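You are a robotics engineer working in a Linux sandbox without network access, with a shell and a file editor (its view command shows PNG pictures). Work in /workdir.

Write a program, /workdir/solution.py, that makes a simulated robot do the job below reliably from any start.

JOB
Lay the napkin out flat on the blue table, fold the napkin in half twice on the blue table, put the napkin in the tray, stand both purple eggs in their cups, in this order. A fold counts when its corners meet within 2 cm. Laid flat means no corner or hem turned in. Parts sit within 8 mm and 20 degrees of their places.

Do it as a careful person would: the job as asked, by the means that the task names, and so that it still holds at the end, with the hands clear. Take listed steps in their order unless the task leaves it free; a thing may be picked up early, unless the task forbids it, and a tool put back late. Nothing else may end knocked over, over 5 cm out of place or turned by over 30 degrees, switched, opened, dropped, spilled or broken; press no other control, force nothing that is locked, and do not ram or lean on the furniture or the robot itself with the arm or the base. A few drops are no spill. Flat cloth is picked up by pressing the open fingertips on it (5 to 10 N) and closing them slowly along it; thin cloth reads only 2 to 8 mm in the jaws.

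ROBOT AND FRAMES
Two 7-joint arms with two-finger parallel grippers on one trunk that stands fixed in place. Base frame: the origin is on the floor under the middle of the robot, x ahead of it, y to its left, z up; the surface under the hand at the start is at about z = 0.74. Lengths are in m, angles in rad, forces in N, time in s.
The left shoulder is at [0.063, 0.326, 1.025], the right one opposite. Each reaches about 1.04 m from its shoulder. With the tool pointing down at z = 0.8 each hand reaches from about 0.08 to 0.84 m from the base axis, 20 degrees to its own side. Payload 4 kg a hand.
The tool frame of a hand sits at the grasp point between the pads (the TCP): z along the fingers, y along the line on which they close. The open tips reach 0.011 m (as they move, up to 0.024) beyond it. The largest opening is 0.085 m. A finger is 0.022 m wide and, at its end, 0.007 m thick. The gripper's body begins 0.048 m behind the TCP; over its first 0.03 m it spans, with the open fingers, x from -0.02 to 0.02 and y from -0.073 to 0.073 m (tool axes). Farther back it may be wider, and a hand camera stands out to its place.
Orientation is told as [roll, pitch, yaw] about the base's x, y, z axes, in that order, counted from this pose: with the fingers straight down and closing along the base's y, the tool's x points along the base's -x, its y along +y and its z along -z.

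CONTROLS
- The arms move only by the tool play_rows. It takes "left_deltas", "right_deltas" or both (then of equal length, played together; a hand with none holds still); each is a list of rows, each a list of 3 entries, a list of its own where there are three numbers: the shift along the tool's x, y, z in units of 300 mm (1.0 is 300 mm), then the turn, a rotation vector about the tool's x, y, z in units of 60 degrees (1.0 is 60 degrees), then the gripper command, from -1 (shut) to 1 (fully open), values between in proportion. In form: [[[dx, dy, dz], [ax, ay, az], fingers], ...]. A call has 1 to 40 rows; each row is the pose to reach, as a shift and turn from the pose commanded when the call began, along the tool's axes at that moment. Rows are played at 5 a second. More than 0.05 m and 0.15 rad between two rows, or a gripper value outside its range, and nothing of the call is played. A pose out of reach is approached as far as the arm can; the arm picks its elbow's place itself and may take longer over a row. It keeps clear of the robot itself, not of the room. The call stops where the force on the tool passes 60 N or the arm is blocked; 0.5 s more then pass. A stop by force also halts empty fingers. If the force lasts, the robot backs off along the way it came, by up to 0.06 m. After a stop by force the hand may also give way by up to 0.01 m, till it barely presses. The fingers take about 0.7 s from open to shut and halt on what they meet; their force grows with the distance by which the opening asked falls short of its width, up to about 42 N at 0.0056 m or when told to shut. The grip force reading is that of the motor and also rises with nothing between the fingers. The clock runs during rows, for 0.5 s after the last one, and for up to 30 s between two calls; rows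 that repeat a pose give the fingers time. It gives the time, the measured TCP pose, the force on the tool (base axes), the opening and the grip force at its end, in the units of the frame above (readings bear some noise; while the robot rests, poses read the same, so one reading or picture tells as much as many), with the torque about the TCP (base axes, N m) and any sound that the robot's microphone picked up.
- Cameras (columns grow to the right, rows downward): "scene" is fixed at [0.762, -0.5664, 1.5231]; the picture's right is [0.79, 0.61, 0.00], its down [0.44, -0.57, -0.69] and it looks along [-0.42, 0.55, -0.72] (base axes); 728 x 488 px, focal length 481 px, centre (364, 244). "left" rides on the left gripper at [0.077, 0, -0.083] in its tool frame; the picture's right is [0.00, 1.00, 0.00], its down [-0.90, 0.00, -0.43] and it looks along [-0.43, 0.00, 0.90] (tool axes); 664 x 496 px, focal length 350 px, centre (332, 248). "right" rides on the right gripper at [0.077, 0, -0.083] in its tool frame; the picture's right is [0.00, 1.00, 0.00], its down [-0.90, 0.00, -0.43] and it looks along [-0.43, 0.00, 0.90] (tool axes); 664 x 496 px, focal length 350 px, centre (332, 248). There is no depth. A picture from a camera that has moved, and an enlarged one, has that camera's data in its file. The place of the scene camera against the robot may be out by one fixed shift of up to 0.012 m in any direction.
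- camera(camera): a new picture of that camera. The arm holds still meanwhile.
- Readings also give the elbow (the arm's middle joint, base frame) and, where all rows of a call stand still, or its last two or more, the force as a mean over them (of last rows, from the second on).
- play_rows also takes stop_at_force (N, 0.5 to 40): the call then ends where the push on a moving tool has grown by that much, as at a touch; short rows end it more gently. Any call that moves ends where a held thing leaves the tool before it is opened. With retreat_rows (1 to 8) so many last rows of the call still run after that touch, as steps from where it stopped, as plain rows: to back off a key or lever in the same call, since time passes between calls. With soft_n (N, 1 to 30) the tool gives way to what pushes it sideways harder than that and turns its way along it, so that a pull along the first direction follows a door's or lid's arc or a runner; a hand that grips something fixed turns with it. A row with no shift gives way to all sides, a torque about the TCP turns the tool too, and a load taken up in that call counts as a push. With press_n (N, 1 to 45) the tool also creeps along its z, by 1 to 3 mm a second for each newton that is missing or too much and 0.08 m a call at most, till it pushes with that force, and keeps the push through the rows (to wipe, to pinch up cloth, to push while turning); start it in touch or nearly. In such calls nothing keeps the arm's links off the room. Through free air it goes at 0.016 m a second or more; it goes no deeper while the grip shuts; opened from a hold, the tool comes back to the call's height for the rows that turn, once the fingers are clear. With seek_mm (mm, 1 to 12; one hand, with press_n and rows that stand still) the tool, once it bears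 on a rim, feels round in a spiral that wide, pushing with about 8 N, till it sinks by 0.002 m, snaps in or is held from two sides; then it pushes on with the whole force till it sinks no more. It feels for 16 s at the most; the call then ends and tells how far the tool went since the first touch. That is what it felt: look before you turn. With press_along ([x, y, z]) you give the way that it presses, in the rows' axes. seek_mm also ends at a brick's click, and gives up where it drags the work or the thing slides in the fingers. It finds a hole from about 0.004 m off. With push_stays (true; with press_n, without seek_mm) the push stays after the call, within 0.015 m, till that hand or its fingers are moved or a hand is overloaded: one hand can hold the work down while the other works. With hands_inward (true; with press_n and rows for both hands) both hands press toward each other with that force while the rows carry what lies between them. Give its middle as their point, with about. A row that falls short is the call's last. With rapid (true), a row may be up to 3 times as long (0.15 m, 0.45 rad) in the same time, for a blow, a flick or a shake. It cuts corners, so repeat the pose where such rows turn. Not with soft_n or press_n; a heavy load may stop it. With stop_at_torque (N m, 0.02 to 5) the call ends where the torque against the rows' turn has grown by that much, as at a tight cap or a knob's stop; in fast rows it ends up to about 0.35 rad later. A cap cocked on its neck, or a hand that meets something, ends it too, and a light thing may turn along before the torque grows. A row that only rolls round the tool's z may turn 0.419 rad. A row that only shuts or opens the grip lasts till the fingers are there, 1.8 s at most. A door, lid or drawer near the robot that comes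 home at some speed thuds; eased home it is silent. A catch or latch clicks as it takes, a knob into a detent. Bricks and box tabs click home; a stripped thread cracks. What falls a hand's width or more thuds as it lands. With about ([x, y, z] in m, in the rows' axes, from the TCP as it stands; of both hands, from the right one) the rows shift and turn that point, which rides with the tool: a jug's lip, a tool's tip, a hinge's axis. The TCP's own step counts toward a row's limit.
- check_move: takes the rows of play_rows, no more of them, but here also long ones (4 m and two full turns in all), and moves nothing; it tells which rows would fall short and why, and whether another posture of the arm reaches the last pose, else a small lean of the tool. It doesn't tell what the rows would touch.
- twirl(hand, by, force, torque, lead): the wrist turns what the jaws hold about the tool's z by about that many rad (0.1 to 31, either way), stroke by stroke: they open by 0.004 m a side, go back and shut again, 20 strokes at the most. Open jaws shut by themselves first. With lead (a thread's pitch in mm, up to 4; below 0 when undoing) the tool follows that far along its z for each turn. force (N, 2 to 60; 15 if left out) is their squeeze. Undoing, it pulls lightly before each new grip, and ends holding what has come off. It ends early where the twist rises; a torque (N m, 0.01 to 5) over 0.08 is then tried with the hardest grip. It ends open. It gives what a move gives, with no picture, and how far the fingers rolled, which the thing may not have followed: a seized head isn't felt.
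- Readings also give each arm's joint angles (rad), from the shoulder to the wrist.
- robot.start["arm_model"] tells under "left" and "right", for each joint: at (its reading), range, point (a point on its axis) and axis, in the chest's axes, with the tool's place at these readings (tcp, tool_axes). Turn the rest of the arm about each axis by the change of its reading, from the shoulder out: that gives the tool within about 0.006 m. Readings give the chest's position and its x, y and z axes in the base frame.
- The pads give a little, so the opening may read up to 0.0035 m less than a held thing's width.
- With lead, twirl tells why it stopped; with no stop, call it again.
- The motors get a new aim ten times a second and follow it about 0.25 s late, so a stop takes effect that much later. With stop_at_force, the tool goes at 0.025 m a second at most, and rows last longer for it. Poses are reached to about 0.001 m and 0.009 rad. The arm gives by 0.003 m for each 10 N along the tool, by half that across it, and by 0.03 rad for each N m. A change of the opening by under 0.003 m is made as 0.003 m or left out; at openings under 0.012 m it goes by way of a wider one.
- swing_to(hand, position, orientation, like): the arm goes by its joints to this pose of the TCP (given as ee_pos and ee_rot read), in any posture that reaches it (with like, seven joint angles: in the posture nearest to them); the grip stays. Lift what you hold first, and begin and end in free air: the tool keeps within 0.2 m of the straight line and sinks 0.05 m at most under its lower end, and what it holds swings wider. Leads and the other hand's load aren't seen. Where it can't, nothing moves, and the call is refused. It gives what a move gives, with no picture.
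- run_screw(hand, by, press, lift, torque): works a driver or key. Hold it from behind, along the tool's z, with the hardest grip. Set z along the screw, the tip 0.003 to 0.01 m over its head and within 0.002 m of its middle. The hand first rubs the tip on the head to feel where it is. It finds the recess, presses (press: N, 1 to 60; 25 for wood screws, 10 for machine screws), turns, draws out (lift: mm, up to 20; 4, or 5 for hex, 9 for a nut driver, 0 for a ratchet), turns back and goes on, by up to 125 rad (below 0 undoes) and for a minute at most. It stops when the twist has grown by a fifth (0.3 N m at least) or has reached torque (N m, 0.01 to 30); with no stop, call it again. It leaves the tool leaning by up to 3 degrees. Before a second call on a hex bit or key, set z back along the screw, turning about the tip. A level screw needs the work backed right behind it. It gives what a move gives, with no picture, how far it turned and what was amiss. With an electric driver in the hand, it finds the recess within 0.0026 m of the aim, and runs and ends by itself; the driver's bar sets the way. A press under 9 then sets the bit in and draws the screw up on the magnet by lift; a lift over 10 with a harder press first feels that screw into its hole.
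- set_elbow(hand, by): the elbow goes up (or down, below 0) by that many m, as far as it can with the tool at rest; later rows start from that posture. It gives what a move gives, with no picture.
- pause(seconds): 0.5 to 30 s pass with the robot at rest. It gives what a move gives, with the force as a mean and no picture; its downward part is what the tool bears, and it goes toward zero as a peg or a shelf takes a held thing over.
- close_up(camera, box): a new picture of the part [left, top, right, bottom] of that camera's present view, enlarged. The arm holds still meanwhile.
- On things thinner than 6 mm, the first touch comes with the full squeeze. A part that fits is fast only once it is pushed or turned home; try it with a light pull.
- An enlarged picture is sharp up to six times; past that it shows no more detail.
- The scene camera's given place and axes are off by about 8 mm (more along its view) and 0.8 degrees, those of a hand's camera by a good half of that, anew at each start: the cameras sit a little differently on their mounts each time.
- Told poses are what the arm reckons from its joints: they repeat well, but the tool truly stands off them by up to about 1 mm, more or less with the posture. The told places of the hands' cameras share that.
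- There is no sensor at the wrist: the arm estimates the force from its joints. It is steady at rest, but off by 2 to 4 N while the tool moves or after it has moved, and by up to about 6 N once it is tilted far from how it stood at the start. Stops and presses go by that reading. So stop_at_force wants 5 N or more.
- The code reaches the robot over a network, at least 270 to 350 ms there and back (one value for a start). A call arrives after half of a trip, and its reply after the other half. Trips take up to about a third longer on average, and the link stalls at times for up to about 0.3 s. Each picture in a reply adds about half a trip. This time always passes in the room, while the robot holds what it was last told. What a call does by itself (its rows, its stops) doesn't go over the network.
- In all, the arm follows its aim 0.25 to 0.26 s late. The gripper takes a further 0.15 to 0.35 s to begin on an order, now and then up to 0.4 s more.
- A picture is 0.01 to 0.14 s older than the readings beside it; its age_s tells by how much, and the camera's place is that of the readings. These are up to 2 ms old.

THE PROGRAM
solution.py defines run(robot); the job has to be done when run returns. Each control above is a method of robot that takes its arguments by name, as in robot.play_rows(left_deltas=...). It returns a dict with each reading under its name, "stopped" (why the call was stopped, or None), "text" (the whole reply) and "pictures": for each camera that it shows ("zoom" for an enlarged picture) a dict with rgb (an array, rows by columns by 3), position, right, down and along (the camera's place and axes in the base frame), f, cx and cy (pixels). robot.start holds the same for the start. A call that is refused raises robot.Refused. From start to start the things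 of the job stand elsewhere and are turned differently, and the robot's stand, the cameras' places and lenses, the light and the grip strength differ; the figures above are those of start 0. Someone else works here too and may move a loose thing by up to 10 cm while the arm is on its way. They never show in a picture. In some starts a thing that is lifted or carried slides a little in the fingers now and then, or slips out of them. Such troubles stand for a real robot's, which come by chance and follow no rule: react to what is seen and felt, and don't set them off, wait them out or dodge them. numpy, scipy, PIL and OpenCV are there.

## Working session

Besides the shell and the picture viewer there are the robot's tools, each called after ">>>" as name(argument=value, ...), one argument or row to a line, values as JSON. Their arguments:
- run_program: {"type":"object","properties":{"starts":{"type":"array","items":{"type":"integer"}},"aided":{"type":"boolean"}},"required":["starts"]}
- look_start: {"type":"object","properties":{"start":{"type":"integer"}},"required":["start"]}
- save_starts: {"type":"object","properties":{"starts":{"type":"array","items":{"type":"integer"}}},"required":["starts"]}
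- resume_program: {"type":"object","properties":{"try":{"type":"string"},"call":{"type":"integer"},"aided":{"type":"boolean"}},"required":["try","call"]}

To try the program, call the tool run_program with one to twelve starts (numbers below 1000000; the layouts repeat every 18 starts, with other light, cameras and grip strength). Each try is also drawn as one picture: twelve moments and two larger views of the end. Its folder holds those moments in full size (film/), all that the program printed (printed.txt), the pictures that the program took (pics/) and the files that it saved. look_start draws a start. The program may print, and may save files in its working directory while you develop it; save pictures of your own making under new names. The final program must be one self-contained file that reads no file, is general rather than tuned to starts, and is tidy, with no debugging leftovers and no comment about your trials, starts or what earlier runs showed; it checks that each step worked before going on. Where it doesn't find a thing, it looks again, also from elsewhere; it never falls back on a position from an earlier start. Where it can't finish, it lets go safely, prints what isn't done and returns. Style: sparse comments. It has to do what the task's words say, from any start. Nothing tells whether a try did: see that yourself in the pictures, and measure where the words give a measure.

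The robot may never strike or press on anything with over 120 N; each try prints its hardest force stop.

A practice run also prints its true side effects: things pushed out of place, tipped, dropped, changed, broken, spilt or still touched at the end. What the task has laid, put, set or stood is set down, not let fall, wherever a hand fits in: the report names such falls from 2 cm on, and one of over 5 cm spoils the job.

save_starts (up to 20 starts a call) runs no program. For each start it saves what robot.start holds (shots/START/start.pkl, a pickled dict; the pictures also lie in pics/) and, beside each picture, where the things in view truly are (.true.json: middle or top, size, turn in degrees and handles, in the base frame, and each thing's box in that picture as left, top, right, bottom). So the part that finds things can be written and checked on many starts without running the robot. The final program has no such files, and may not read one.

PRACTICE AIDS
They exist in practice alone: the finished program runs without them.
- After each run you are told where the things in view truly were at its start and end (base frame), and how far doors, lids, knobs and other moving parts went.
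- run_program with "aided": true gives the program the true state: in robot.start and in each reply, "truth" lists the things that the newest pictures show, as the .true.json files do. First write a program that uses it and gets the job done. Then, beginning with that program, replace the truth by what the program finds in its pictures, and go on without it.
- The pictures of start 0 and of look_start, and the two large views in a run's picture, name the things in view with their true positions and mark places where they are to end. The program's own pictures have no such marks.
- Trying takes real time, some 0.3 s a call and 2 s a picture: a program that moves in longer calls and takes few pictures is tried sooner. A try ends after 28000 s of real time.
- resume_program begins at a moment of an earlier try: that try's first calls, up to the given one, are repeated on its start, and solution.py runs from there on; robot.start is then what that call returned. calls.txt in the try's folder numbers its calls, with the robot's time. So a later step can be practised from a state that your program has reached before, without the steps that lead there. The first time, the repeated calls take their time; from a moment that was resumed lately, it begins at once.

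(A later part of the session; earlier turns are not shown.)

```bash
cd /workdir/dev; cat job.py
```

```text
class GiveUp(Exception):
    pass


Grip = namedtuple("Grip", "pose inward turn")
Hold = namedtuple("Hold", "p inward corner")
SIGN = {"left": 1, "right": -1}
OTHER = {"left": "right", "right": "left"}
CLOTH_Z = TABLE + 0.001
HELD = 0.0008
BITE = (0.013, 0.058)
DEEP = BITE[1] / math.sqrt(2)


def on_table(hand, p):
    """The pose within reach, leaning if it can so that both fingertips stay level."""
    level = in_reach(hand, p, heading(p.yaw))
    return grounded(level if level and np.linalg.norm(level.lean) < 0.8 else reachable(hand, p))


def grip_at(hand, point, inward, bite, then=None):
    """A pinch with the fingers that far inward of the point, and room in the wrist to face another way then."""
    tip = v3(point + inward * np.mean(bite), CLOTH_Z)
    turn = 0 if then is None else np.clip(wrap(angle(then) - angle(inward)), -1.7, 1.7)
    return Grip(on_table(hand, pose(tip, fit_yaw(hand, tip, angle(inward) - PI / 2, turn), bite[1] - bite[0])), inward, turn)


def room(poses):
    """The gap between the two hands, each taken as a few balls."""
    balls = [[(p.back(d).tip, r) for d, r in ((0.03, 0.035), (0.1, 0.055), (0.17, 0.05), (0.25, 0.06), (0.33, 0.07))]
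             + [(p.tip + p.rot @ EYE, 0.04)] for p in poses.values()]
    return min(dist(p, q) - r - s for p, r in balls[0] for q, s in balls[1]) if len(balls) == 2 else 1


def neighbours(p, q):
    along = unit(q.p - p.p)
    straight = abs(dist(p.p, q.p) - 0.345) < 0.02 and max(p.a @ along, p.b @ along) > 0.95 > -0.95 > min(q.a @ along, q.b @ along)
    return min(p.match, q.match) > (0.3 if straight else 0.7) and (straight or abs(p.kind - q.kind) == 1)


def spread_grips(holds, way):
    return {h: grip_at(h, k.p, k.inward, BITE, np.array([-way, -SIGN[h]])) for h, k in holds.items()}


def best_holds(cloth, tried):
    """Where the two hands should take the napkin to spread it, and whether to lay it along x or against it."""
    holds = [Hold(k.p, unit(k.a + k.b), k) for k in cloth.points() if k.match > 0.3]
    for a in np.arange(12) * PI / 6:
        p = max(cloth.line[cloth.true], key=lambda p: p @ heading(a))
        if all(dist(p, k.p) > 0.02 for k in holds):
            holds.append(Hold(p, unit(unit(cloth.middle - p) - heading(a)), None))
    options = []
    for left in holds:
        for right in holds:
            span, (dx, dy) = dist(left.p, right.p), left.p - right.p
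            true = [bool(k.corner) and k.corner.match > 0.7 for k in (left, right)]
            pair = left.corner and right.corner and neighbours(left.corner, right.corner)
            if dy < (0.03 if dx < 0 else 0.1) or span < 0.12:
                continue
            way = 1 if cloth.area < 0.07 else np.sign((left.p - cloth.middle) @ perp(right.p - left.p))
            grips = spread_grips({"left": left, "right": right}, way)
            worth = 3 if pair else sum(true) == 1
            worth += 4 * min(span, 0.3) - 20 * max(span - 0.37, 0) - abs(dx) - 0.1 * way
            worth -= sum(2 * max(np.linalg.norm(g.pose.lean) - 0.4, 0) for g in grips.values())
            worth -= 1.5 * sum(dist(left.p, p) + dist(right.p, q) < 0.05 for p, q in tried)
            if room({h: g.pose for h, g in grips.items()}) > 0.01:
                options.append((worth, {"left": left, "right": right}, way))
    return max(options, key=lambda option: option[0])[1:] if options else None


class Job:
    def __init__(self, robot):
        self.arms = Arms(robot)

    # Looking

    def survey(self):
        """Finds the tray and the cups, and from the cups how the hand cameras really sit."""
        A = self.arms
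        first = A.robot.start["pictures"]["right"]
        A.swing("right", pose([0.45, -0.28, 1.02], PI, OPEN))
        A.swing("left", pose([0.45, 0.26, 1.02], PI, OPEN))
        for aim in ((0.48, -0.18), (0.58, -0.18), (0.38, -0.18), (0.48, -0.35), (0.48, 0.0)):
            A.travel({"right": aimed("right", v3(aim, RIM), 0.68, lean=(-0.3, 0))})
            wide = A.shot("right")
            tray = find_tray(wide)
            cups = tray and find_cups(wide, tray[0], 0.15)
            if cups is not None:
                break
        else:
            raise GiveUp("the tray with the cups was not found")
        for _ in range(3):
            views = []
            for hand in ("right", "left"):
                if hand == "left":
                    A.travel({"right": pose([0.4, cups[0, 1] - 0.4, 1.0], PI - 0.5, OPEN)})
                straight = angle(cups[0] - SHOULDER[hand][:2]) + PI
                for far, turn, aside in ((0.45, 0, 0.13), (0.45, 0, -0.13), (0.4, 1.2, 0), (0.2, 1.2, 0), (0.2, -1.2, 0), (0.4, -1.2, 0)):
                    yaw = straight + turn
                    A.travel({hand: aimed(hand, v3(cups.mean(0) + aside * perp(heading(yaw)), CUP_TOP), far, yaw)})
                    pic = A.shot(hand)
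                    seen = find_cups(pic, cups.mean(0), 0.04)
                    log("cups", hand, far, seen)  #D
                    if seen is not None:
                        views.append((hand, pic, seen))
            A.travel({"left": pose([0.45, cups[0, 1] + 0.4, 1.05], PI, OPEN)})
            if all(sum(v[0] == h for v in views) >= 4 for h in HANDS):
                mount, cups, misfit = calibrate(views)
                log("calib", A.reply["time"], mount["left"], mount["right"], cups, float(misfit))  #D
                if misfit < 5:
                    break
        else:
            raise GiveUp("the hand cameras could not be checked on the cups")
        A.mount, self.cups = mount, cups
        self.tray, self.tray_way = find_tray(corrected(wide, mount["right"])) or tray
        log("tray", self.tray, self.tray_way)  #D
        self.edge = self.tray[0] - 0.195
        self.site = np.array([max(self.edge + 0.04, 0.31) + SIDE / 2, self.tray[1] + 0.37])

    def cloth_in(self, pic, lo, hi, near=None):
        plan = Plan(pic, lo, hi, CLOTH_Z)
        off = plan.grid - self.tray
        in_tray = (abs(off @ self.tray_way) < TRAY[0] / 2 + 0.02) & (abs(off @ perp(self.tray_way)) < TRAY[1] / 2 + 0.02)
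        return find_cloth(plan, ~in_tray & (plan.grid[..., 0] > self.edge + 0.005) & (off[..., 1] < 0.735), near)

    def rest(self, hand):
        y = self.site[1] + (0.35 if hand == "left" else -0.42)
        return pose([0.42, y, 1.0], fit_yaw(hand, [0.42, y], PI, 0, 2 * PI), OPEN)

    def overview(self, aim=None, hand="left", busy=False):
        """The whole napkin from above; with busy, the other hand stays where it is."""
        A = self.arms
        aim, cloth = self.site if aim is None else aim, None
        for elsewhere in ((0.15, 0), (0, 0.2), (0, -0.2), (-0.1, 0)):
            goals = {hand: aimed(hand, v3(aim, TABLE), 0.66, lean=(-0.3, 0))}
            A.travel(goals if busy else {**goals, OTHER[hand]: self.rest(OTHER[hand])})
            cloth = self.cloth_in(A.shot(hand), aim - 0.35, aim + 0.35)
            report("overview", A, cloth)  #D
            if cloth and (cloth.whole or busy or dist(cloth.middle, aim) < 0.03):
                break
            aim = cloth.middle if cloth else self.site + elsewhere
        if not cloth:
            raise GiveUp("the napkin was not found")
        return cloth

    def close_looks(self, grips, points):
        """The napkin round each point, seen from just over the grip there."""
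        A = self.arms
        views = {h: aimed(h, v3(p, TABLE), 0.21, grips[h].pose.yaw, grips[h].pose.lean) for h, p in points.items()}
        if room(views) < 0.01:
            views = {h: g.pose.back(0.12).but(width=OPEN) for h, g in grips.items()}
        A.travel(views)
        return {h: self.cloth_in(A.shot(h), p - 0.09, p + 0.09, p) for h, p in points.items()}

    def confirmed(self, holds, grips):
        """The holds as they look from close by, or None if the napkin is no longer there."""
        fresh = {}
        for h, cloth in self.close_looks(grips, {h: k.p + 0.02 * k.inward for h, k in holds.items()}).items():
            k = holds[h]
            if not cloth or np.linalg.norm(cloth.line[cloth.true] - k.p, axis=1).min(initial=1) > 0.02:
                return None
            report("close", self.arms, cloth, k)  #D
            same = [c for c in cloth.points() if dist(c.p, k.p) < 0.025 and c.match > 0.6]
            fresh[h] = Hold(same[0].p, unit(same[0].a + same[0].b), same[0]) if same else k
        return fresh

    # Handling cloth

    def pinch(self, grips, sweep=1.0):
        """Presses the open fingertips down and shuts them, the outer one sweeping in; tells whether all hold cloth."""
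        A = self.arms
        todo = grips
        for deeper in (0, 0.006):
            poses = {h: g.pose.moved(v3(g.inward) * deeper) for h, g in todo.items()}
            if deeper:
                A.play([{h: A.at[h].but(width=p.width) for h, p in poses.items()}] * 3)
            if not A.travel({h: p.back(0.05) for h, p in poses.items()}, ({h: p.back(0.005) for h, p in poses.items()}, 0.03), height=0.79):
                return False
            now = dict(A.at)
            A.play([{h: now[h].but(width=now[h].width * f).moved(v3(g.inward) * sweep * now[h].width / 2 * (1 - f)) for h, g in todo.items()}
                    for f in (1, 1, 1, 1, 1, 0.87, 0.74, 0.61, 0.48, 0.35, 0, 0, 0)], press_n=7)
            log("  pinch", A.reply["time"], [(h, np.round(A.at[h].lean, 2).tolist(), round(A.at[h].yaw, 2), A.width(h)) for h in todo])  #D
            todo = {h: g for h, g in grips.items() if A.width(h) < HELD}
            if not todo:
                return True
        return False

    def holding(self, hands=HANDS):
        return all(HELD < self.arms.width(h) < 0.02 for h in hands)

    def carry(self, *legs):
        """Goes through the legs, also after one hand has lost the cloth; tells whether all hands still hold it."""
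        A = self.arms
        hands = list(legs[0][0])
        rows = A.route(*legs)
        for _ in range(4):
            if A.play(rows) or "left the tool" not in (A.reply["stopped"] or ""):
                break
            log("  lost", [A.width(h) for h in hands])  #D
            if all(A.width(h) < HELD for h in hands):
                break
            i = min(range(len(rows)), key=lambda i: dist(rows[i][hands[0]].tip, A.at[hands[0]].tip))
            rows = between(A.at, rows[i]) + rows[i + 1:]
        return not A.reply["stopped"] and self.holding(hands)

    def let_go(self, hands=HANDS, width=0.05):
        A = self.arms
        if any(A.at[h].tip[2] > 0.78 and self.holding([h]) for h in hands):
            A.go(({h: reachable(h, A.at[h].but(tip=v3(A.at[h].tip, 0.765))) for h in hands}, 0.025))
        now = {h: A.at[h].but(width=max(width, A.at[h].width)) for h in hands}
        A.play([now] * 3 + between(now, {h: p.back(0.06) for h, p in now.items()}, 0.025))

    def smooth_out(self, outward, width=OPEN):
        """Opens the pressed pinches so that the outer finger strokes the pleat flat."""
        now = dict(self.arms.at)
        self.arms.play([{h: now[h].but(width=width * f).moved(v3(way) * width / 2 * f) for h, way in outward.items()}
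                        for f in [0] * 4 + list(np.linspace(0.15, 1, 9)) + [1]], press_n=6)

    # Laying flat

    def spread(self, grips, way):
        """Hangs the napkin from both hands, draws it taut and lays it down, trailing, along x or against it."""
        A = self.arms
        end = self.site[0] + way * (SIDE / 2 - DEEP)

        def at(back, z, span):
            row = {h: pose([end - way * back, self.site[1] + SIGN[h] * span / 2, z], g.pose.yaw + g.turn, 0) for h, g in grips.items()}
            return {h: on_table(h, p) if z < 0.8 else reachable(h, p) for h, p in row.items()}

        span = min(dist(A.at["left"].tip, A.at["right"].tip), 0.265)
        while room(at(0.25, 1.13, span)) < 0.01:
            span += 0.01
        if self.carry(({h: reachable(h, A.at[h].moved(0.06 * UP)) for h in HANDS}, 0.02), (at(0.25, 1.13, span), 0.04)):
            A.go((at(0.25, 1.13, 0.42), 0.005), stop_at_force=6)
            span = dist(A.at["left"].tip, A.at["right"].tip) - 0.02
        top = at(0.39, 1.12, span)
        if self.carry((top, 0.02), (top, 1, 4), (at(0.025, 0.765, span), 0.025), (at(0, TABLE + 0.004, span), 0.012)):
            self.smooth_out({h: unit([way, SIGN[h]]) for h in HANDS})
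        log("  laid", A.reply["time"], way, span)  #D

    def flatten(self):
        """Gives the four corners of the napkin once it lies flat."""
        aim, tried = self.site + (0.06, 0), []
        for _ in range(7):
            cloth = self.overview(aim)
            aim, square = None, cloth.square()
            if square is not None:
                return square
            choice = best_holds(cloth, tried)
            if not choice:
                raise GiveUp("no hold")
            holds, way = choice
            log("CYCLE", way, *[x for k in holds.values() for x in (k.p, k.corner and round(k.corner.match, 2))])  #D
            tried.append([k.p for k in holds.values()])
            holds = self.confirmed(holds, spread_grips(holds, way))
            if holds:
                grips = spread_grips(holds, way)
                if self.pinch(grips):
                    self.spread(grips, way)
                self.let_go()
        raise GiveUp("the napkin would not lie flat")

    # Folding

    def fold_once(self, square):
        """Lifts the napkin by its middle line, so that it hangs doubled, and lays it down aslant."""
        A = self.arms
        left = max(range(4), key=lambda i: square[i][1] + square[i - 1][1])
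        grips = {}
        for h, i in (("left", left), ("right", left - 2)):
            hem, along = (square[i] + square[i - 1]) / 2, unit(square[i] - square[i - 1])
            grips[h] = grip_at(h, hem + 0.018 * perp(along), along, (-0.025, 0.025), Rot.from_rotvec(UP * SLANT).apply(v3(along)))
        if not self.pinch(grips, sweep=0):
            return self.let_go()
        ends = [A.at[h].tip[:2] for h in HANDS]
        start, span, first = np.mean(ends, 0), dist(*ends) - 0.002, angle(ends[0] - ends[1])
        turn = PI / 2 + SLANT - first
        goal = self.site + (0.02, -0.02) - heading(SLANT) * SIDE / 4

        def at(middle, z, part=1.0):
            row = {h: pose(v3(middle + SIGN[h] * span / 2 * heading(first + turn * part), z), g.pose.yaw + turn * part, 0) for h, g in grips.items()}
            return {h: grounded(reachable(h, p)) for h, p in row.items()}

        over, high = goal + heading(SLANT) * (SIDE / 2 + VAR["ahead"]), TABLE + SIDE / 2 + VAR["high"]
        self.carry((at(start, high, 0), 0.025), *[(at(start + (over - start) * t, high, t), 0.025) for t in (0.25, 0.5, 0.75, 1)],
                   (at(over, high), 1, 5), (at(goal + heading(SLANT) * 0.03, TABLE + 0.025), 0.018), (at(goal, TABLE + 0.01), 0.012))
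        self.let_go(width=0.025)


SLANT = 1.0
```

```bash
cd /workdir/dev; cat ids.py dbg.py e15.py m1.py lg.sh build.sh; cat dv.py; cat mont.py
```

```text
IDS = {0.4801: 0, 0.4424: 1, 0.5073: 2, 0.5342: 3, 0.4969: 4, 0.4972: 5, 0.4214: 6, 0.4389: 7, 0.5307: 8, 0.4503: 9, 0.4653: 10, 0.4111: 11, 0.504: 12, 0.476: 13, 0.4333: 14, 0.5033: 15, 0.448: 16, 0.5254: 17}
MOUNTS = {16: [[-0.0023, 0.0028, -0.0056, 0.0017, -0.0, 0.0003], [-0.0009, 0.0122, -0.0006, -0.0002, -0.0009, -0.004], [0.5248, -0.2465], [0.5248, -0.3147]], 9: [[-0.0007, 0.003, 0.0081, -0.0008, 0.0048, -0.004], [-0.0009, -0.0013, -0.0076, -0.0028, -0.0, -0.0014], [0.5249, -0.0452], [0.5249, -0.1135]], 0: [[0.0038, -0.0003, 0.0028, -0.0017, 0.0019, 0.0004], [-0.0003, 0.0029, -0.009, -0.0004, 0.0037, 0.0078], [0.5746, -0.1451], [0.5746, -0.2134]], 11: [[0.0016, -0.0036, -0.0002, 0.0047, -0.0037, -0.0013], [0.0038, -0.0001, 0.0028, 0.0041, 0.0007, -0.0036], [0.6248, -0.1462], [0.6249, -0.2147]], 13: [[-0.0058, 0.0041, -0.002, -0.0035, -0.0001, -0.0001], [0.0032, -0.0016, -0.0061, -0.0014, 0.0003, -0.0072], [0.6252, -0.1462], [0.6252, -0.2146]], 15: [[0.0022, -0.0004, -0.0047, -0.0009, 0.0003, -0.0035], [-0.0161, -0.0005, -0.0023, -0.0023, 0.0041, -0.0075], [0.6749, -0.0458], [0.675, -0.1142]], 2: [[0.0054, 0.0027, -0.002, -0.0006, 0.0026, 0.0038], [0.0011, -0.0021, -0.0001, -0.0007, -0.0031, -0.0034], [0.5265, -0.1956], [0.5265, -0.2641]], 4: [[0.0025, 0.0023, 0.0035, 0.003, -0.0002, 0.0001], [0.0072, -0.0058, 0.0028, 0.0019, 0.0027, 0.0034], [0.6245, -0.1962], [0.6245, -0.2644]], 8: [[0.0035, -0.003, -0.0046, 0.0045, -0.0009, -0.0011], [0.0023, 0.0078, 0.0024, -0.0026, -0.0023, -0.0036], [0.6254, -0.2445], [0.6254, -0.3127]], 1: [[-0.0026, -0.0017, 0.0079, -0.0088, -0.0014, 0.0078], [-0.005, 0.005, 0.0052, 0.0026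, 0.0044, -0.0078], [0.5751, -0.1964], [0.5752, -0.2647]], 10: [[0.0078, 0.0029, 0.0004, -0.0006, -0.0044, -0.002], [0.0047, 0.0024, 0.0152, 0.0025, 0.0012, 0.0071], [0.5254, -0.0954], [0.5254, -0.1637]], 3: [[-0.0014, 0.0004, 0.0118, 0.0018, -0.0024, 0.0007], [0.0005, -0.0048, -0.0104, -0.0029, 0.0043, -0.003], [0.6751, -0.0965], [0.6752, -0.1649]], 5: [[-0.0027, -0.0028, -0.0056, 0.0023, 0.0015, -0.0047], [0.0053, 0.0048, 0.0077, 0.0027, -0.0003, 0.0049], [0.5747, -0.0963], [0.5748, -0.1648]], 6: [[0.0047, 0.0007, -0.0006, -0.0018, 0.0006, 0.0137], [-0.0032, -0.0061, 0.0031, 0.0039, 0.0062, 0.0111], [0.6252, -0.1948], [0.6252, -0.2632]], 7: [[-0.0015, -0.0011, -0.0036, -0.0008, -0.0009, -0.0026], [-0.0035, -0.0002, 0.0087, -0.0002, 0.0028, 0.0051], [0.625, -0.1962], [0.625, -0.2645]]}
TRAYS = [(.452,-.18),(.452,-.23),(.402,-.23),(.552,-.13),(.502,-.23),(.452,-.13),(.502,-.23),(.502,-.23),(.502,-.28),(.402,-.08),(.402,-.13),(.502,-.18),(.402,-.18),(.502,-.18),(.402,-.23),(.552,-.08),(.402,-.28),(.552,-.23)]


def quick(J, sid, swing=True):
    A = J.arms
    if sid not in MOUNTS:
        return J.survey()
    m = MOUNTS[sid]
    A.mount, J.cups = {"left": np.array(m[0]), "right": np.array(m[1])}, np.array(m[2:])
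    J.tray, J.tray_way, J.edge = np.array(TRAYS[sid]), np.array([1.0, 0]), TRAYS[sid][0] - 0.195
    J.site = np.array([max(J.edge + 0.04, 0.31) + SIDE / 2, J.tray[1] + 0.37])
    if swing:
        A.swing("right", pose([0.45, -0.28, 1.02], PI, OPEN))
        A.swing("left", pose([0.45, 0.26, 1.02], PI, OPEN))


VAR, SID = {}, [0]


def report(tag, A, cloth, k=None):
    T = nap(A.seen)
    c = np.array(T["own_corners"]) if T else np.zeros((4, 3))
    out = []
    for q in (cloth.points() if cloth else []):
        j = int(np.argmin(np.linalg.norm(c[:, :2] - q.p, axis=1)))
        if (q.match > 0.55 or dist(c[j, :2], q.p) < 0.008) and (k is None or dist(k.p, q.p) < 0.03):
            d = np.round((q.p - c[j, :2]) * 1000).astype(int)
            out.append(f"c{j}k{q.kind}:{q.match:.2f}({d[0]},{d[1]})")
    if tag == "close":
        return log("  close", *out)
    log(tag, A.reply["time"], T and T["lies_open"], "top", T and T["top_z"], [round(dist(c[i], c[i - 1]) * 1000) for i in range(4)],
        cloth and f"area {cloth.area / SIDE ** 2:.3f} {'' if cloth.whole else 'CUT'}", *out)


def run(robot):
    import traceback, pickle
    SID[0] = IDS[min(IDS, key=lambda k: abs(k - robot.start.get("left_ee_pos", [0])[0]))]
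    try:
        main(robot)
    except Exception:
        log("CRASH", traceback.format_exc())
    pickle.dump(DUMP, open("dump.pkl", "wb"))


def gaps(tag, A):
    T = nap(A.seen)
    if T:
        c = np.array(T["own_corners"])
        log(tag, A.reply["time"], "open", T["lies_open"], "top", T["top_z"], "z", np.round((c[:, 2] - TABLE) * 1000).astype(int),
            "d01,12,23,30,02,13", [round(dist(c[i], c[j]) * 1000) for i, j in ((0, 1), (1, 2), (2, 3), (3, 0), (0, 2), (1, 3))], np.round((c[2] - c[1])[:2] * 1000).astype(int), np.round((c[3] - c[0])[:2] * 1000).astype(int))


def main(robot):
    J = Job(robot); A = J.arms
    t = A.reply["time"]
    quick(J, 6 if t < 200 else 3 if t < 269 else 7, False)
    cloth = J.overview()
    f = cloth.frame()
    i = min(range(4), key=lambda i: (f[i][1] + f[i - 1][1] - f[i][0] - f[i - 1][0]) + 10 * (dist(f[i], f[i - 1]) > 0.25))
    ends = {"left": f[i], "right": f[i - 1]}
    goal = {"left": f[i - 3], "right": f[i - 2]}
    n = unit(ends["left"] - ends["right"]); u = perp(n)
    lean = {"left": 0.05, "right": 0.33}
    bite = (-0.005, 0.038)
    def truth(tag, cam="left"):
        TAG[0] = tag
        A.shot(cam); T = nap(A.seen); c = np.array(T["own_corners"])
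        q = np.stack([(c[:, :2] - goal["left"]) @ u, (c[:, :2] - goal["left"]) @ n, c[:, 2] - TABLE], 1)
        log(tag, np.round(q * 1000).astype(int).tolist(), "spread", round(1000 * max(dist(p, q) for p in c for q in c)), [A.width(h) for h in HANDS])
        return c
    def G(h, p, z, w, tilt=0):
        q = grounded(reachable(h, pose(v3(p - SIGN[h] * n * 0.017, TABLE + z), fit_yaw(h, p, angle(n) + PI, 0, 2 * PI), w, SIGN[h] * n * lean[h])))
        return q.but(lean=q.lean - u * tilt)
    truth("start")
    J.pinch({h: Grip(G(h, ends[h] + u * np.mean(bite), 0.001, bite[1] - bite[0], 0.05), u, 0) for h in HANDS})
    def at(t, z):
        return {h: G(h, ends[h] + u * 0.038 + (goal[h] - ends[h] - u * 0.074) * t, z, 0) for h in HANDS}
    J.carry(*[(at(t, z), 0.025) for t, z in ((0.08, 0.04), (0.25, 0.09), (0.5, 0.11), (0.75, 0.085), (0.9, 0.045))], (at(1, 0.010), 0.015))
    truth("carried")
    A.play([{h: A.at[h].but(width=OPEN) for h in HANDS}] * 3)
    truth("opened")
    def up(tag):
        A.go(({h: A.at[h].back(0.1).but(width=A.at[h].width) for h in HANDS}, 0.02)); truth(tag)
    def sweep(back, w, wait=0):
        S = {h: G(h, goal[h] - u * back, 0.004, 0, 0.03) for h in HANDS}
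        A.go(({h: A.at[h].moved(0.035 * UP) for h in HANDS}, 0.02), ({h: S[h].moved(0.04 * UP) for h in HANDS}, 0.02, 5), (S, 0.015))
        now = dict(A.at)
        A.play([now] * 4 + [{h: now[h].but(width=w * f).moved(v3(u) * w / 2 * f) for h in HANDS} for f in list(np.linspace(0.15, 1, 12)) + [1, 1]], press_n=6)
        if wait:
            truth("pressed")
            A.reply = robot.pause(seconds=wait)
    sweep(0.06, OPEN); up("swept")
    A.reply = robot.pause(seconds=20); truth("waited")
    sweep(0.06, 0.048, 25); up("ironed")
    A.reply = robot.pause(seconds=10); truth("waited")
    J.overview()
    gaps("FOLD2", A)


def main(robot):
    J = Job(robot); A = J.arms
    VAR.update(ahead=(0.02, 0.045)[SID[0] % 2], high=(0.045, 0.045, 0.015, 0.015)[SID[0] % 4])
    J.survey()
    square = J.flatten()
    J.fold_once(square)
    J.overview()
    gaps(f"FOLD1 {VAR}", A)
#!/bin/bash
# compact log view: lg.sh "grep pattern" runs...
p=$1; shift
for r in "$@"; do echo "== $r"; grep -E "$p" $r/log.txt | sed -E 's/ top [0-9.]+//; s/area //; s/overview/ov/; s/^  +/ /' | cut -c1-${W:-150}; done
#!/bin/bash
cd /workdir/dev; cat core.py vis.py job.py ids.py dbg.py $1 > ../solution.py; python -m pyflakes ../solution.py 2>/dev/null; python -c "import ast;ast.parse(open('../solution.py').read())"
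import pickle, json, glob, os, sys
from PIL import Image
_d=os.path.dirname(os.path.abspath(__file__))
exec(open(_d+'/core.py').read()); exec(open(_d+'/vis.py').read())
def pics(run):
    D=pickle.load(open(f'{run}/dump.pkl','rb')); fs=sorted(glob.glob(f'{run}/pics/*_zoom.png'))
    if len(fs)!=len(D): fs=fs[-len(D):]
    for d,f in zip(D,fs):
        p={k:(np.array(v) if isinstance(v,list) else v) for k,v in json.load(open(f[:-3]+'json')).items()}
        p['open']=d['open']; d['file']=f; d['pic']=corrected(p,d['mount']); d['nap']=nap({'truth':d['truth'] or []})
        d['name']=os.path.basename(run.rstrip('/')).replace('start','s')+f" t{d['time']:.0f}"
        yield d
def rgb(d):
    d['pic']['rgb']=np.array(Image.open(d['file']).convert('RGB')); return d['pic']
def tile(d,span,px,centre=None,marks=True):
    pic=rgb(d); T=d['nap']
    c=np.array(centre if centre is not None else T['centre'][:2] if T else onto(pic,[332,248],TABLE))
    pl=Plan(pic,c-span/2,c+span/2+span/px,0.741,span/px); im=np.ascontiguousarray(pl.rgb[:px,:px][::-1,::-1].clip(0,255).astype('u1'))
    if T and marks:
        for j,q in enumerate(T['own_corners']):
            rc=(np.array(q[:2])-pl.lo)/pl.res; P=(int(px-1-rc[1]),int(px-1-rc[0]))
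            cv2.circle(im,P,2,(255,0,0),-1); cv2.putText(im,f"{j}",(P[0]+3,P[1]),0,0.4,(255,0,0),1)
    cv2.putText(im,d['name']+(f" {T['lies_open']}" if T else '')+' '+d['tag'],(2,11),0,0.4,(255,255,255),1)
    return im
def sheet(tiles,cols,out='/workdir/w/m.png'):
    tiles=list(tiles)
    while len(tiles)%cols: tiles.append(tiles[0]*0)
    Image.fromarray(np.vstack([np.hstack(tiles[i:i+cols]) for i in range(0,len(tiles),cols)])).save(out)
def high(d): return d['pic']['position'][2]>1.2 and d['time']>73
if __name__=='__main__':
    cols,span,px=int(sys.argv[1]),float(sys.argv[2]),int(sys.argv[3]); cond=sys.argv[4]
    sheet([tile(d,span,px) for r in sys.argv[5:] for d in pics(r) if eval(cond,globals(),dict(d=d,t=d['time'],tag=d['tag']))][:60],cols)
import sys
from PIL import Image, ImageDraw
def mont(out, files, cols=2, scale=1.0):
    ims=[Image.open(f).convert('RGB') for f in files]
    w=int(max(i.width for i in ims)*scale); h=int(max(i.height for i in ims)*scale)
    rows=(len(ims)+cols-1)//cols
    M=Image.new('RGB',(w*cols,h*rows))
    for k,(i,f) in enumerate(zip(ims,files)):
        i=i.resize((int(i.width*scale),int(i.height*scale)),Image.LANCZOS)
        ImageDraw.Draw(i).text((3,3),'/'.join(f.split('/')[-3:]).replace('pics/',''),fill=(255,0,0))
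        M.paste(i,((k%cols)*w,(k//cols)*h))
    M.save(out)
if __name__=='__main__':
    mont(sys.argv[1],sys.argv[4:],int(sys.argv[2]),float(sys.argv[3]))
```

View /workdir/w/m.png

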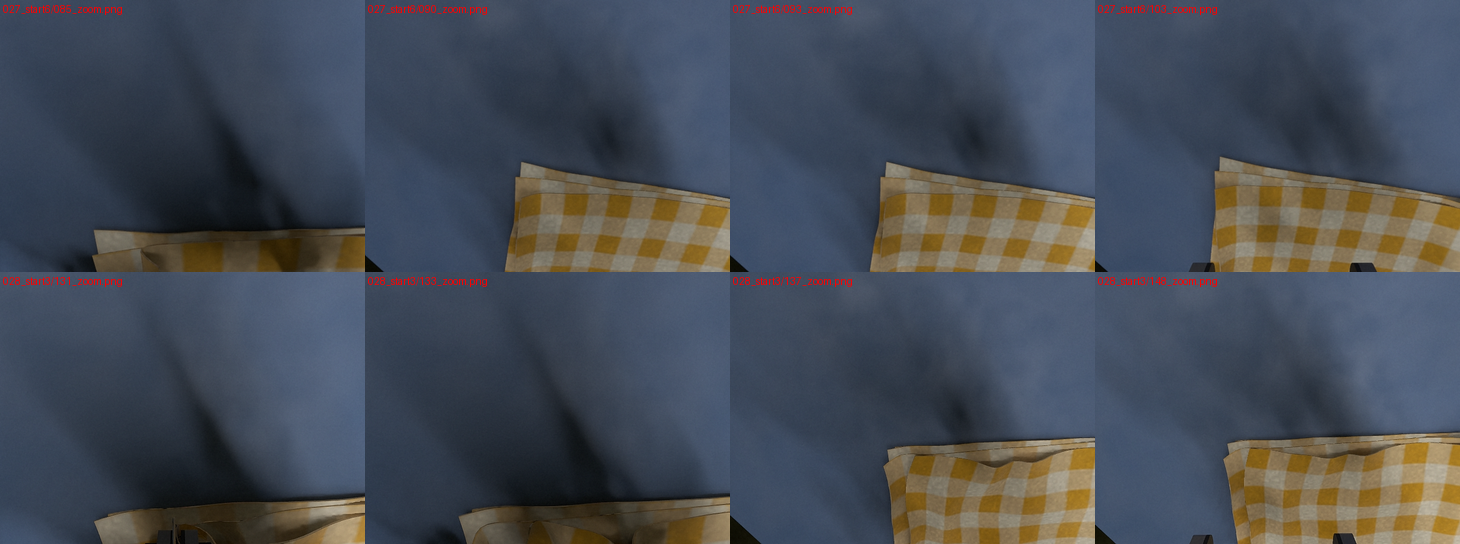

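```bash
cd /workdir; ls runs | tr '\n' ' '; cat dev/e11.py; cat dev/e10.py; cat shots/0/pics/*scene*.true.json | head -c 3500
```

```text
002_start0 003_start0 003_start2 003_start3 003_start4 004_start0 004_start1 004_start10 004_start12 004_start14 004_start16 004_start2 004_start5 005_start16 006_start0 006_start10 006_start14 006_start16 006_start2 006_start3 006_start6 006_start7 007_start0 007_start10 007_start14 007_start16 007_start2 007_start3 007_start6 007_start7 008_start0 009_start0 010_start0 010_start1 010_start10 010_start12 010_start14 010_start16 010_start2 010_start3 010_start4 010_start5 010_start6 010_start7 011_start0 012_start0 013_start0 014_start0 015_start0 016_start16 016_start9 017_start0 017_start11 017_start13 017_start15 017_start2 017_start4 017_start8 017_start9 018_start0 018_start12 018_start14 018_start16 018_start3 018_start5 018_start6 018_start7 019_start0 020_start0 021_start0 021_start1 021_start10 021_start2 021_start3 021_start4 021_start5 021_start6 021_start7 021_start9 022_start6 023_start6 024_start3 025_start6 026_start3 027_start6 028_start3 

def main(robot):
    J = Job(robot); A = J.arms
    sid = SID[0]
    tray = [t for t in robot.start["truth"] if t["name"] == "breakfast tray"][0]["top"]
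    J.tray, J.tray_way, J.edge = np.array(tray[:2]), np.array([1.0, 0]), tray[0] - 0.195
    J.site = np.array([max(J.edge + 0.04, 0.31) + SIDE / 2, tray[1] + 0.37])
    A.swing("right", pose([0.45, -0.28, 1.02], PI, OPEN))
    A.swing("left", pose([0.45, 0.26, 1.02], PI, OPEN))
    T = nap(robot.start); c = np.array(T["own_corners"])[:, :2]
    ks, way = (2, 3), 1
    kinds = [("A", 0.003, 6), ("C", 0.003, 6), ("D", 0.003, 6), ("A", -0.001, 6), ("E", 0.003, 6), ("A", 0.001, 0), ("C", 0.0, 6)]
    for cyc in range(8):
        kind, slack, press = ("E", 0.006, 6) if cyc == 0 else kinds[(sid * 3 + cyc) % 7]
        grips, fin = {}, {}
        for i, (h, k) in enumerate(zip(HANDS, ks)):
            e = unit(c[ks[1 - i]] - c[k]); cen = np.array(T["centre"][:2]); d = perp(e) * np.sign(perp(e) @ (cen - c[k]))
            if kind == "A":
                inward, fin[h], outer, inner, base = d, np.array([-way, 0.0]), -0.006, 0.0365, c[k] + 0.016 * e
                half, deep = SIDE / 2 - 0.016, 0.0365
            else:
                inward, fin[h], base = unit(cen - c[k]) if cyc == 0 else unit(e + d), unit([-way, -SIGN[h]]), c[k]
                outer, inner = {"C": (-0.005, 0.052), "D": (0.02, 0.07), "E": (0.007, 0.052)}[kind]
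                half, deep = SIDE / 2 - inner * 0.707, inner * 0.707
            tip = v3(base + inward * (outer + inner) / 2, CLOTH_Z)
            turn = wrap(angle(fin[h]) - angle(inward))
            yaw = fit_yaw(h, tip, angle(inward) - PI / 2, turn)
            p = pose(tip, yaw, inner - outer)
            q = in_reach(h, p, heading(yaw))
            grips[h] = Grip(grounded(q if q and np.linalg.norm(q.lean) < 0.8 else reachable(h, p)), inward)
            fin[h] = (fin[h], yaw + turn)
        log("CYCLE", cyc, 0, kind, slack, press)
        ok = J.pinch(grips)
        if not ok:
            again = [h for h in HANDS if A.width(h) < HELD]
            A.play([{h: A.at[h].but(width=grips[h].pose.width).moved(0.012 * UP) for h in again}] * 3)
            J.pinch({h: Grip(grips[h].pose.moved(v3(grips[h].inward) * 0.006), grips[h].inward) for h in again})
            ok = all(A.width(h) > HELD for h in HANDS)
        if ok:
            end = J.site[0] + way * (SIDE / 2 - deep)

            def at(x, z):
                row = {h: pose([x, J.site[1] + SIGN[h] * (half - slack), z], fin[h][1], 0) for h in HANDS}
                low = {h: in_reach(h, p, heading(p.yaw)) if z < 0.8 else None for h, p in row.items()}
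                return {h: grounded(low[h] if low[h] and np.linalg.norm(low[h].lean) < 0.8 else reachable(h, p)) for h, p in row.items()}

            top = at(end - way * 0.39, 1.12)
            held = J.carry(({h: reachable(h, A.at[h].moved(0.06 * UP)) for h in HANDS}, 0.02), (at(end - way * 0.25, 1.13), 0.04),
                           (top, 0.02), (top, 1, 4), (at(end - way * 0.025, 0.765), 0.025), (at(end, TABLE + 0.004), 0.012))
            log("  laid", A.reply["time"], way, held, [A.width(h) for h in HANDS])
            if held:
                now = dict(A.at)
                A.play([{h: now[h].but(width=OPEN * f).moved(-v3(fin[h][0]) * OPEN / 2 * f) for h in HANDS}
                        for f in [0] * 4 + list(np.linspace(0.15, 1, 9)) + [1]], **({"press_n": press} if press else {}))
        J.let_go()
        TAG[0] = f"{kind} {slack} {press} w{way}" + ("" if ok else " FAIL")
        A.travel({"left": aimed("left", v3(J.site, TABLE), 0.66, lean=(-0.3, 0)), "right": J.rest("right")})
        A.shot("left"); T = nap(A.seen); c = np.array(T["own_corners"])[:, :2]
        log("overview", A.reply["time"], T["lies_open"])
        if ok and T["lies_open"] > 0.6:
            way = -way
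            ks = (1, 0) if ks == (2, 3) else (2, 3)
def main(robot):
    A = Arms(robot)
    S = {"left": 1, "right": -1}
    A.shot("left"); T = nap(A.seen); c = np.array(T["own_corners"])[:, :2]
    home = dict(A.at)
    a, b = (c[0] + c[3]) / 2, (c[1] + c[2]) / 2
    u = unit(b - a); n = perp(u); n *= np.sign(n @ (np.array(T["centre"][:2]) - (a + b) / 2))
    def truth(tag, cam="left"):
        A.shot(cam); T = nap(A.seen); c = np.array(T["own_corners"])
        q = np.stack([(c[:, :2] - b) @ u, (c[:, :2] - b) @ n, c[:, 2] - TABLE], 1)
        log(tag, np.round(q * 1000).astype(int).tolist(), "spread", round(1000 * max(dist(p, q) for p in c for q in c)), [A.width(h) for h in HANDS])
        return T, c[:, :2]
    truth("start")
    lean = {"left": 0.1, "right": 0.3}
    W = 0.043
    side = {"left": 0.016, "right": 0.156}
    def at(h, p, z, w, tilt=0.0):
        return pose(v3(p + n * (side[h] + S[h] * 0.008 * min(1, lean[h] / 0.15)), z + 0.011 * math.sin(lean[h])), fit_yaw(h, p, angle(n), 0, 2 * PI), w, -S[h] * n * lean[h] - u * tilt)
    G = {h: at(h, a + u * 0.017, TABLE + 0.001, W) for h in HANDS}
    A.go({h: G[h].back(0.09) for h in G}, ({h: G[h].back(0.005) for h in G}, 0.03))
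    now = dict(A.at)
    A.play([now] * 5 + [{h: now[h].but(width=W * f).moved(v3(u) * W / 2 * (1 - f)) for h in G} for f in (0.87, 0.74, 0.61, 0.48, 0.35, 0, 0, 0)], press_n=7)
    truth("pinched")
    p0, p1 = a + u * 0.038, b - u * 0.038
    A.go(*[({h: at(h, p0 + (p1 - p0) * t, TABLE + z, 0) for h in HANDS}, 0.02) for t, z in ((0.08, 0.04), (0.25, 0.09), (0.5, 0.11), (0.75, 0.085), (0.9, 0.045))])
    T, c = truth("near")
    p1 = (c[1] + c[2]) / 2 - u * 0.040
    A.go(({h: at(h, p1, TABLE + 0.010, 0) for h in HANDS}, 0.015))
    truth("carried")
    A.play([{h: A.at[h].but(width=OPEN) for h in HANDS}] * 3)
    truth("opened"); A.shot("right")
    G = {h: at(h, p1 - u * 0.020, TABLE + 0.004, 0, 0.06) for h in HANDS}
    A.go(({h: A.at[h].moved(0.035 * UP) for h in HANDS}, 0.02), ({h: G[h].moved(0.04 * UP) for h in HANDS}, 0.02, 5), (G, 0.015))
    now = dict(A.at)
    A.play([now] * 4 + [{h: now[h].but(width=OPEN * f).moved(v3(u) * 0.042 * f) for h in HANDS} for f in list(np.linspace(0.15, 1, 12)) + [1, 1]], press_n=6)
    truth("swept"); A.shot("right")
    A.go(({h: A.at[h].back(0.08) for h in HANDS}, 0.02), home)
    T, c = truth("end")
    tray = np.array([0.452, -0.18])
    h = "right"
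    cen = np.array(T["centre"][:2]); W = 0.05
    P = cen - u * (0.088 - 0.018)
    G = pose(v3(P, TABLE + 0.001), fit_yaw(h, P, angle(n), 0, 2 * PI), W)
    A.go({"left": home["left"].moved([0, 0.2, 0]), h: G.back(0.12)}); A.go(({h: G.back(0.005)}, 0.03))
    now = A.at[h]
    A.play([{h: now}] * 5 + [{h: now.but(width=W * f).moved(v3(u) * W / 2 * (1 - f))} for f in (0.87, 0.74, 0.61, 0.48, 0.35, 0, 0, 0)], press_n=7)
    truth("pinch4", "right")
    g = A.at[h]; turn = wrap(-PI / 2 - angle(-u))
    A.go(({h: g.but(tip=v3((tray[0], tray[1] + 0.22), 0.765), yaw=g.yaw + turn)}, 0.012, 12))
    truth("turned", "scene")
    g = A.at[h]
    A.go(({h: g.but(tip=v3((tray[0], tray[1] + 0.17), 0.80))}, 0.015), ({h: g.but(tip=v3((tray[0], tray[1] + 0.05), 0.80))}, 0.015))
    truth("over", "scene")
    A.go(({h: g.but(tip=v3((tray[0], tray[1] - 0.02), 0.765))}, 0.015), ({h: g.but(tip=v3((tray[0], tray[1] - 0.05), 0.753))}, 0.015))
    A.play([{h: A.at[h].but(width=0.06)}] * 3)
    A.go({h: A.at[h].but(tip=v3(tray, 0.95))})
    truth("tray", "right")
{"time_s": 0.0, "things": [{"name": "napkin", "centre": [0.569, 0.157, 0.756], "corners": [[0.464, 0.123, 0.749], [0.7, 0.075, 0.741], [0.671, 0.231, 0.741], [0.565, 0.277, 0.741]], "top_z": 0.798, "own_corners": [[0.532, 0.149, 0.741], [0.465, 0.186, 0.754], [0.565, 0.277, 0.741], [0.7, 0.075, 0.741]], "lies_open": 0.31, "box": [450, 216, 566, 313]}, {"name": "blue table", "top": [0.597, 0.298, 0.74], "size": [1.476, 0.68], "yaw": 90.0}, {"name": "breakfast tray", "top": [0.452, -0.18, 0.745], "size": [0.238, 0.318], "yaw": -90.0}, {"name": "purple egg", "centre": [0.382, -0.395, 0.775], "size": [0.043, 0.043, 0.055], "yaw": 90.0, "tilt": 0, "foot_top_z": [0.747, 0.803], "box": [239, 379, 266, 408]}, {"name": "purple egg", "centre":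 [0.45, -0.395, 0.775], "size": [0.043, 0.043, 0.055], "yaw": 90.0, "tilt": 0, "foot_top_z": [0.747, 0.803], "box": [268, 402, 295, 432]}, {"name": "tray", "centre": [0.452, -0.18, 0.75], "size": [0.25, 0.33, 0.02], "yaw": -90.0, "tilt": 0, "foot_top_z": [0.74, 0.76], "box": [256, 256, 471, 437]}, {"name": "double egg cup", "centre": [0.575, -0.18, 0.76], "size": [0.12, 0.052, 0.03], "yaw": 90.0, "tilt": 0, "foot_top_z": [0.745, 0.775], "box": [390, 337, 444, 401]}, {"name": "drying stand", "centre": [0.416, -0.395, 0.747], "size": [0.136, 0.052, 0.014], "yaw": 180.0, "tilt": 0, "foot_top_z": [0.74, 0.754], "box": [231, 377, 309, 450]}, {"name": "green iced cake", "centre": [0.417, 0.5, 0.752], "size": [0.059, 0.043, 0.025], "yaw": -175.0, "tilt": 0, "foot_top_z": [0.74, 0.765], "box": [494, 145, 517, 163]}]}
```

```bash
cd /workdir/runs; W=130 ../dev/lg.sh "overview|CYCLE|laid|square|lost|FOLD" 021_start1 021_start2 021_start5 021_start10 021_start4
```

```text
== 021_start1
ov 73.2 0.31 [156, 108, 89, 261] 0.315  c2k0:0.88(-1,-2) c1k1:0.85(-1,-1) c3k1:0.77(1,-2)
CYCLE 1 [0.5208, 0.2555] 0.88 [0.7331, 0.1002] 0.77
 laid 103.1 1 0.2222
ov 109.7 0.8 [278, 339, 355, 300] 0.821  c1k1:0.96(0,-1) c2k0:0.95(0,-1) c0k2:0.90(0,-4) c3k0:0.04(4,1)
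CYCLE -1.0 [0.3143, 0.2922] 0.96 [0.3698, -0.0449] 0.9
 laid 139.5 -1.0 0.257
ov 145.8 0.93 [325, 351, 356, 342] 0.948  c1k1:0.95(-1,-1) c2k0:0.95(0,-1) c0k2:0.90(-2,-4) c3k1:0.66(1,-3)
 square 0.9481 0.3278 0.6565 0.0324 [1, 2, 1, 0]
CYCLE -1.0 [0.311, 0.3098] 0.95 [0.313, -0.0441] 0.9
 laid 177.0 -1.0 0.2688
ov 185.3 0.97 [339, 320, 328, 348] 0.983  c2k0:0.95(-1,0) c3k1:0.95(2,-3) c0k2:0.82(-1,-2)
 square 0.9834 0.291 0.3295 0.0022 [2, 1, 0, 0]
CYCLE 1.0 [0.6663, 0.3101] 0.95 [0.6606, -0.0406] 0.95
 laid 210.1 1.0 0.265
ov 218.9 0.95 [327, 335, 323, 327] 0.964  c0k2:0.90(-2,-3) c2k0:0.90(0,-1) c1k1:0.86(-3,2) c3k1:0.21(0,-1)
 square 0.9642 0.3247 0.2118 0.0109 [1, 2, 1, 0]
CYCLE -1.0 [0.3144, 0.2899] 0.86 [0.3123, -0.0503] 0.9
 laid 250.8 -1.0 0.2707
ov 259.1 0.95 [311, 296, 341, 345] 0.975  c3k1:0.94(4,-4) c1k1:0.92(-2,2) c2k0:0.89(-1,-2)
 square 0.9753 0.314 0.161 0.0014 [1, 2, 1, 0]
CYCLE 1.0 [0.6554, 0.3312] 0.89 [0.6532, -0.0162] 0.94
 laid 287.4 1.0 0.2556
ov 293.2 0.89 [327, 342, 322, 335] 0.912  c1k1:0.95(-2,2) c3k1:0.92(4,-4) c0k2:0.85(-3,-3) c2k1:0.25(-1,0)
 square 0.9121 0.3229 0.2522 0.0277 [1, 2, 1, 1]
CYCLE -1.0 [0.3221, 0.287] 0.95 [0.3443, -0.0589] 0.85
 laid 325.0 -1.0 0.2546
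 square = J.flatten()
== 021_start2
ov 71.7 0.29 [233, 51, 114, 246] 0.298  c3k1:0.63(5,-1) c2k1:-0.33(-2,-6)
CYCLE 1 [0.3169, 0.1753] None [0.6016, 0.1365] 0.63
 laid 104.1 1 0.3496
ov 110.8 0.46 [328, 289, 284, 303] 0.482  c0k2:0.78(0,0) c1k1:0.61(3,2) c3k0:0.41(3,-3)
CYCLE 1 [0.4267, 0.1846] 0.78 [0.6442, -0.0656] 0.41
 laid 139.8 1 0.227
ov 145.8 0.56 [304, 228, 321, 194] 0.569  c2k0:0.90(2,-2) c1k1:0.81(0,1) c3k1:0.53(6,-4) c0k2:0.48(2,2)
CYCLE -1.0 [0.3964, 0.3101] 0.81 [0.4636, -0.0066] 0.9
 lost [0.002, 0.0]
 laid 169.3 -1.0 0.2133
ov 176.4 0.29 [239, 168, 179, 199] 0.293  c2k0:0.83(30,-7) c1k1:0.56(0,1) c3k1:0.54(3,-2)
CYCLE 1 [0.6692, 0.3029] 0.52 [0.4003, 0.155] None
 laid 207.4 1 0.2567
ov 214.0 0.41 [158, 301, 91, 272] 0.420  c2k0:0.80(1,0) c0k2:0.56(0,3)
CYCLE 1 [0.6218, 0.3131] 0.38 [0.4841, 0.0301] 0.8
 laid 244.3 1 0.2299
ov 250.1 0.47 [133, 243, 297, 250] 0.486  c2k0:0.77(2,0) c1k0:0.24(6,0)
CYCLE 1 [0.3689, 0.1688] 0.77 [0.6095, -0.009] None
 laid 279.1 1 0.1972
ov 284.9 0.34 [173, 176, 267, 235] 0.338  c2k0:0.83(3,0) c1k1:0.78(1,-2)
CYCLE 1 [0.6385, 0.2579] 0.83 [0.6698, -0.0094] 0.78
 laid 312.0 1 0.1806
 square = J.flatten()
== 021_start5
ov 72.7 0.32 [171, 86, 125, 269] 0.325  c3k1:0.93(0,-1) c2k0:0.89(-1,0)
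CYCLE 1 [0.5019, 0.4488] 0.89 [0.7074, 0.2723] 0.93
 laid 103.7 1 0.2591
ov 109.5 0.95 [334, 348, 312, 328] 0.971  c1k1:0.95(-1,0) c0k2:0.91(-2,-2) c3k1:0.43(0,3)
 square 0.9713 0.3035 0.0834 0.004 [2, 1, 0, 1]
CYCLE -1.0 [0.3263, 0.419] 0.95 [0.3166, 0.069] 0.91
 laid 139.2 -1.0 0.2665
ov 147.2 0.97 [333, 338, 340, 345] 0.995  c1k1:0.93(-3,1) c0k2:0.89(-2,-2) c2k0:0.67(-1,3) c3k1:0.49(1,3)
 square 0.9949 0.3358 0.4853 0.0013 [2, 1, 0, 1]
CYCLE -1.0 [0.3185, 0.412] 0.93 [0.3198, 0.0708] 0.89
 laid 177.1 -1.0 0.2446
ov 185.0 0.96 [332, 336, 333, 345] 0.985  c0k2:0.89(-1,-3) c1k1:0.86(-1,0) c2k0:0.68(-1,3) c3k1:0.49(0,3)
 square 0.9854 0.3333 0.4899 0.0018 [2, 1, 0, 1]
CYCLE -1.0 [0.3774, 0.409] None [0.3045, 0.0628] 0.89
 laid 215.4 -1.0 0.2498
ov 224.0 0.85 [297, 276, 326, 349] 0.866  c2k0:0.76(-2,2) c1k1:0.73(-1,-1) c3k1:0.57(0,2)
CYCLE -1.0 [0.2878, 0.3623] 0.73 [0.3549, 0.0704] None
 laid 255.6 -1.0 0.2537
ov 264.4 0.89 [314, 311, 322, 348] 0.915  c2k0:0.79(-1,2) c1k1:0.58(-2,0) c3k1:0.55(1,2) c0k1:0.04(-7,4)
 square 0.9147 0.3082 0.0399 0.0102 [1, 1, 0, 1]
CYCLE 1.0 [0.6366, 0.3882] 0.79 [0.5976, 0.0421] 0.55
 laid 292.1 1.0 0.2573
ov 298.0 0.95 [343, 337, 297, 330] 0.979  c3k1:0.92(-1,-1) c1k1:0.81(-3,1) c0k2:0.78(-4,-5)
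 square 0.9789 0.0 0.776 0.0 [1, 2, 1, 1]
CYCLE -1.0 [0.3194, 0.3823] 0.81 [0.3343, 0.0389] 0.78
 laid 328.0 -1.0 0.2455
 square = J.flatten()
== 021_start10
ov 76.3 0.33 [198, 74, 126, 231] 0.329  c3k1:0.94(2,0) c2k0:0.59(133,-32) c2k0:-0.27(-2,-3)
CYCLE 1 [0.4446, 0.2964] None [0.6925, 0.1808] 0.94
 laid 110.5 1 0.4
ov 117.4 0.46 [334, 327, 245, 334] 0.470  c3k1:0.88(3,-3) c0k2:0.81(-2,1) c1k1:0.80(0,1)
CYCLE 1 [0.4081, 0.253] 0.81 [0.653, 0.017] 0.88
 laid 147.2 1 0.2245
ov 154.7 0.53 [231, 266, 329, 217] 0.534  c2k0:0.94(0,0) c1k1:0.88(0,2) c3k0:0.15(-1,0)
CYCLE 1 [0.377, 0.4039] 0.88 [0.4546, 0.0824] 0.94
 laid 185.5 1 0.2657
ov 193.0 0.6 [312, 179, 300, 275] 0.610  c3k1:0.61(-1,-1) c1k1:0.45(-1,4)
CYCLE -1.0 [0.4316, 0.4259] None [0.3952, 0.0922] None
 laid 223.9 -1.0 0.2242
ov 232.9 0.89 [326, 307, 347, 299] 0.907  c2k0:0.94(1,-2) c1k1:0.92(1,0) c0k2:-0.32(-2,-6)
 square 0.907 0.31 -0.3182 0.0048 [1, 0, 1, 2]
CYCLE 1.0 [0.6063, 0.3834] 0.92 [0.5823, 0.035] 0.94
 laid 262.5 1.0 0.2794
ov 269.4 0.91 [310, 346, 346, 290] 0.930  c1k1:0.92(0,2) c2k0:0.86(1,-1) c0k2:0.78(-1,3)
 square 0.9304 0.0 0.7796 0.0 [2, 0, 0, 1]
CYCLE 1.0 [0.6635, 0.4087] 0.92 [0.6795, 0.0603] 0.86
 laid 307.7 1.0 0.2754
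ov 314.6 0.87 [314, 298, 347, 271] 0.889  c1k1:0.94(1,2) c0k2:0.82(-25,2) c2k0:0.70(2,0)
CYCLE 1.0 [0.6602, 0.417] 0.94 [0.6386, 0.0691] 0.7
 lost [0.0019, 0.0]
 laid 341.4 1.0 0.2601
 square = J.flatten()
== 021_start4
ov 72.6 0.34 [191, 78, 131, 244] 0.341  c3k1:0.95(1,1) c2k0:-0.07(0,-5)
CYCLE 1 [0.5382, 0.3088] None [0.7565, 0.2028] 0.95
 laid 103.0 1 0.2067
ov 109.5 0.74 [339, 228, 253, 324] 0.752  c3k1:0.96(3,-1) c0k2:0.94(-3,-2) c1k2:0.79(12,55) c2k0:0.66(0,2)
CYCLE -1.0 [0.3591, 0.0565] 0.94 [0.6955, -0.0182] 0.96
 lost [0.0, 0.0021]
 laid 141.9 -1.0 0.2566
ov 151.6 0.42 [180, 152, 137, 247] 0.428 CUT c1k0:0.63(67,25) c3k1:0.52(-1,-1)
ov 153.9 0.42 [180, 152, 137, 247] 0.434 CUT c1k0:0.72(65,28) c3k1:0.55(-1,-1)
CYCLE 1 [0.7519, 0.1062] 0.72 [0.4045, -0.0277] None
 laid 182.7 1 0.2775
ov 189.5 0.58 [279, 287, 97, 228] 0.596  c0k2:0.93(-4,0) c1k1:0.76(23,45)
CYCLE -1.0 [0.6546, 0.3155] 0.76 [0.3803, 0.1272] 0.93
 laid 220.0 -1.0 0.2791
ov 228.2 0.71 [300, 300, 212, 223] 0.730  c0k2:0.90(-2,-2) c2k1:0.73(1,43)
CYCLE -1.0 [0.5754, 0.3562] 0.73 [0.355, -0.0402] 0.9
 laid 261.5 -1.0 0.3771
ov 269.7 0.43 [321, 292, 250, 244] 0.430 CUT c2k0:0.62(-7,26)
ov 271.8 0.43 [321, 292, 250, 244] 0.429 CUT c2k0:0.64(-3,24)
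CYCLE 1 [0.5551, 0.2048] None [0.391, -0.077] None
 laid 301.0 1 0.2491
ov 306.8 0.43 [321, 284, 289, 296] 0.428  c2k1:0.38(0,-2) c0k2:0.07(-4,-3)
CYCLE 1 [0.7254, 0.2943] None [0.6843, -0.0115] 0.41
 laid 335.4 1 0.2516
 square = J.flatten()
```

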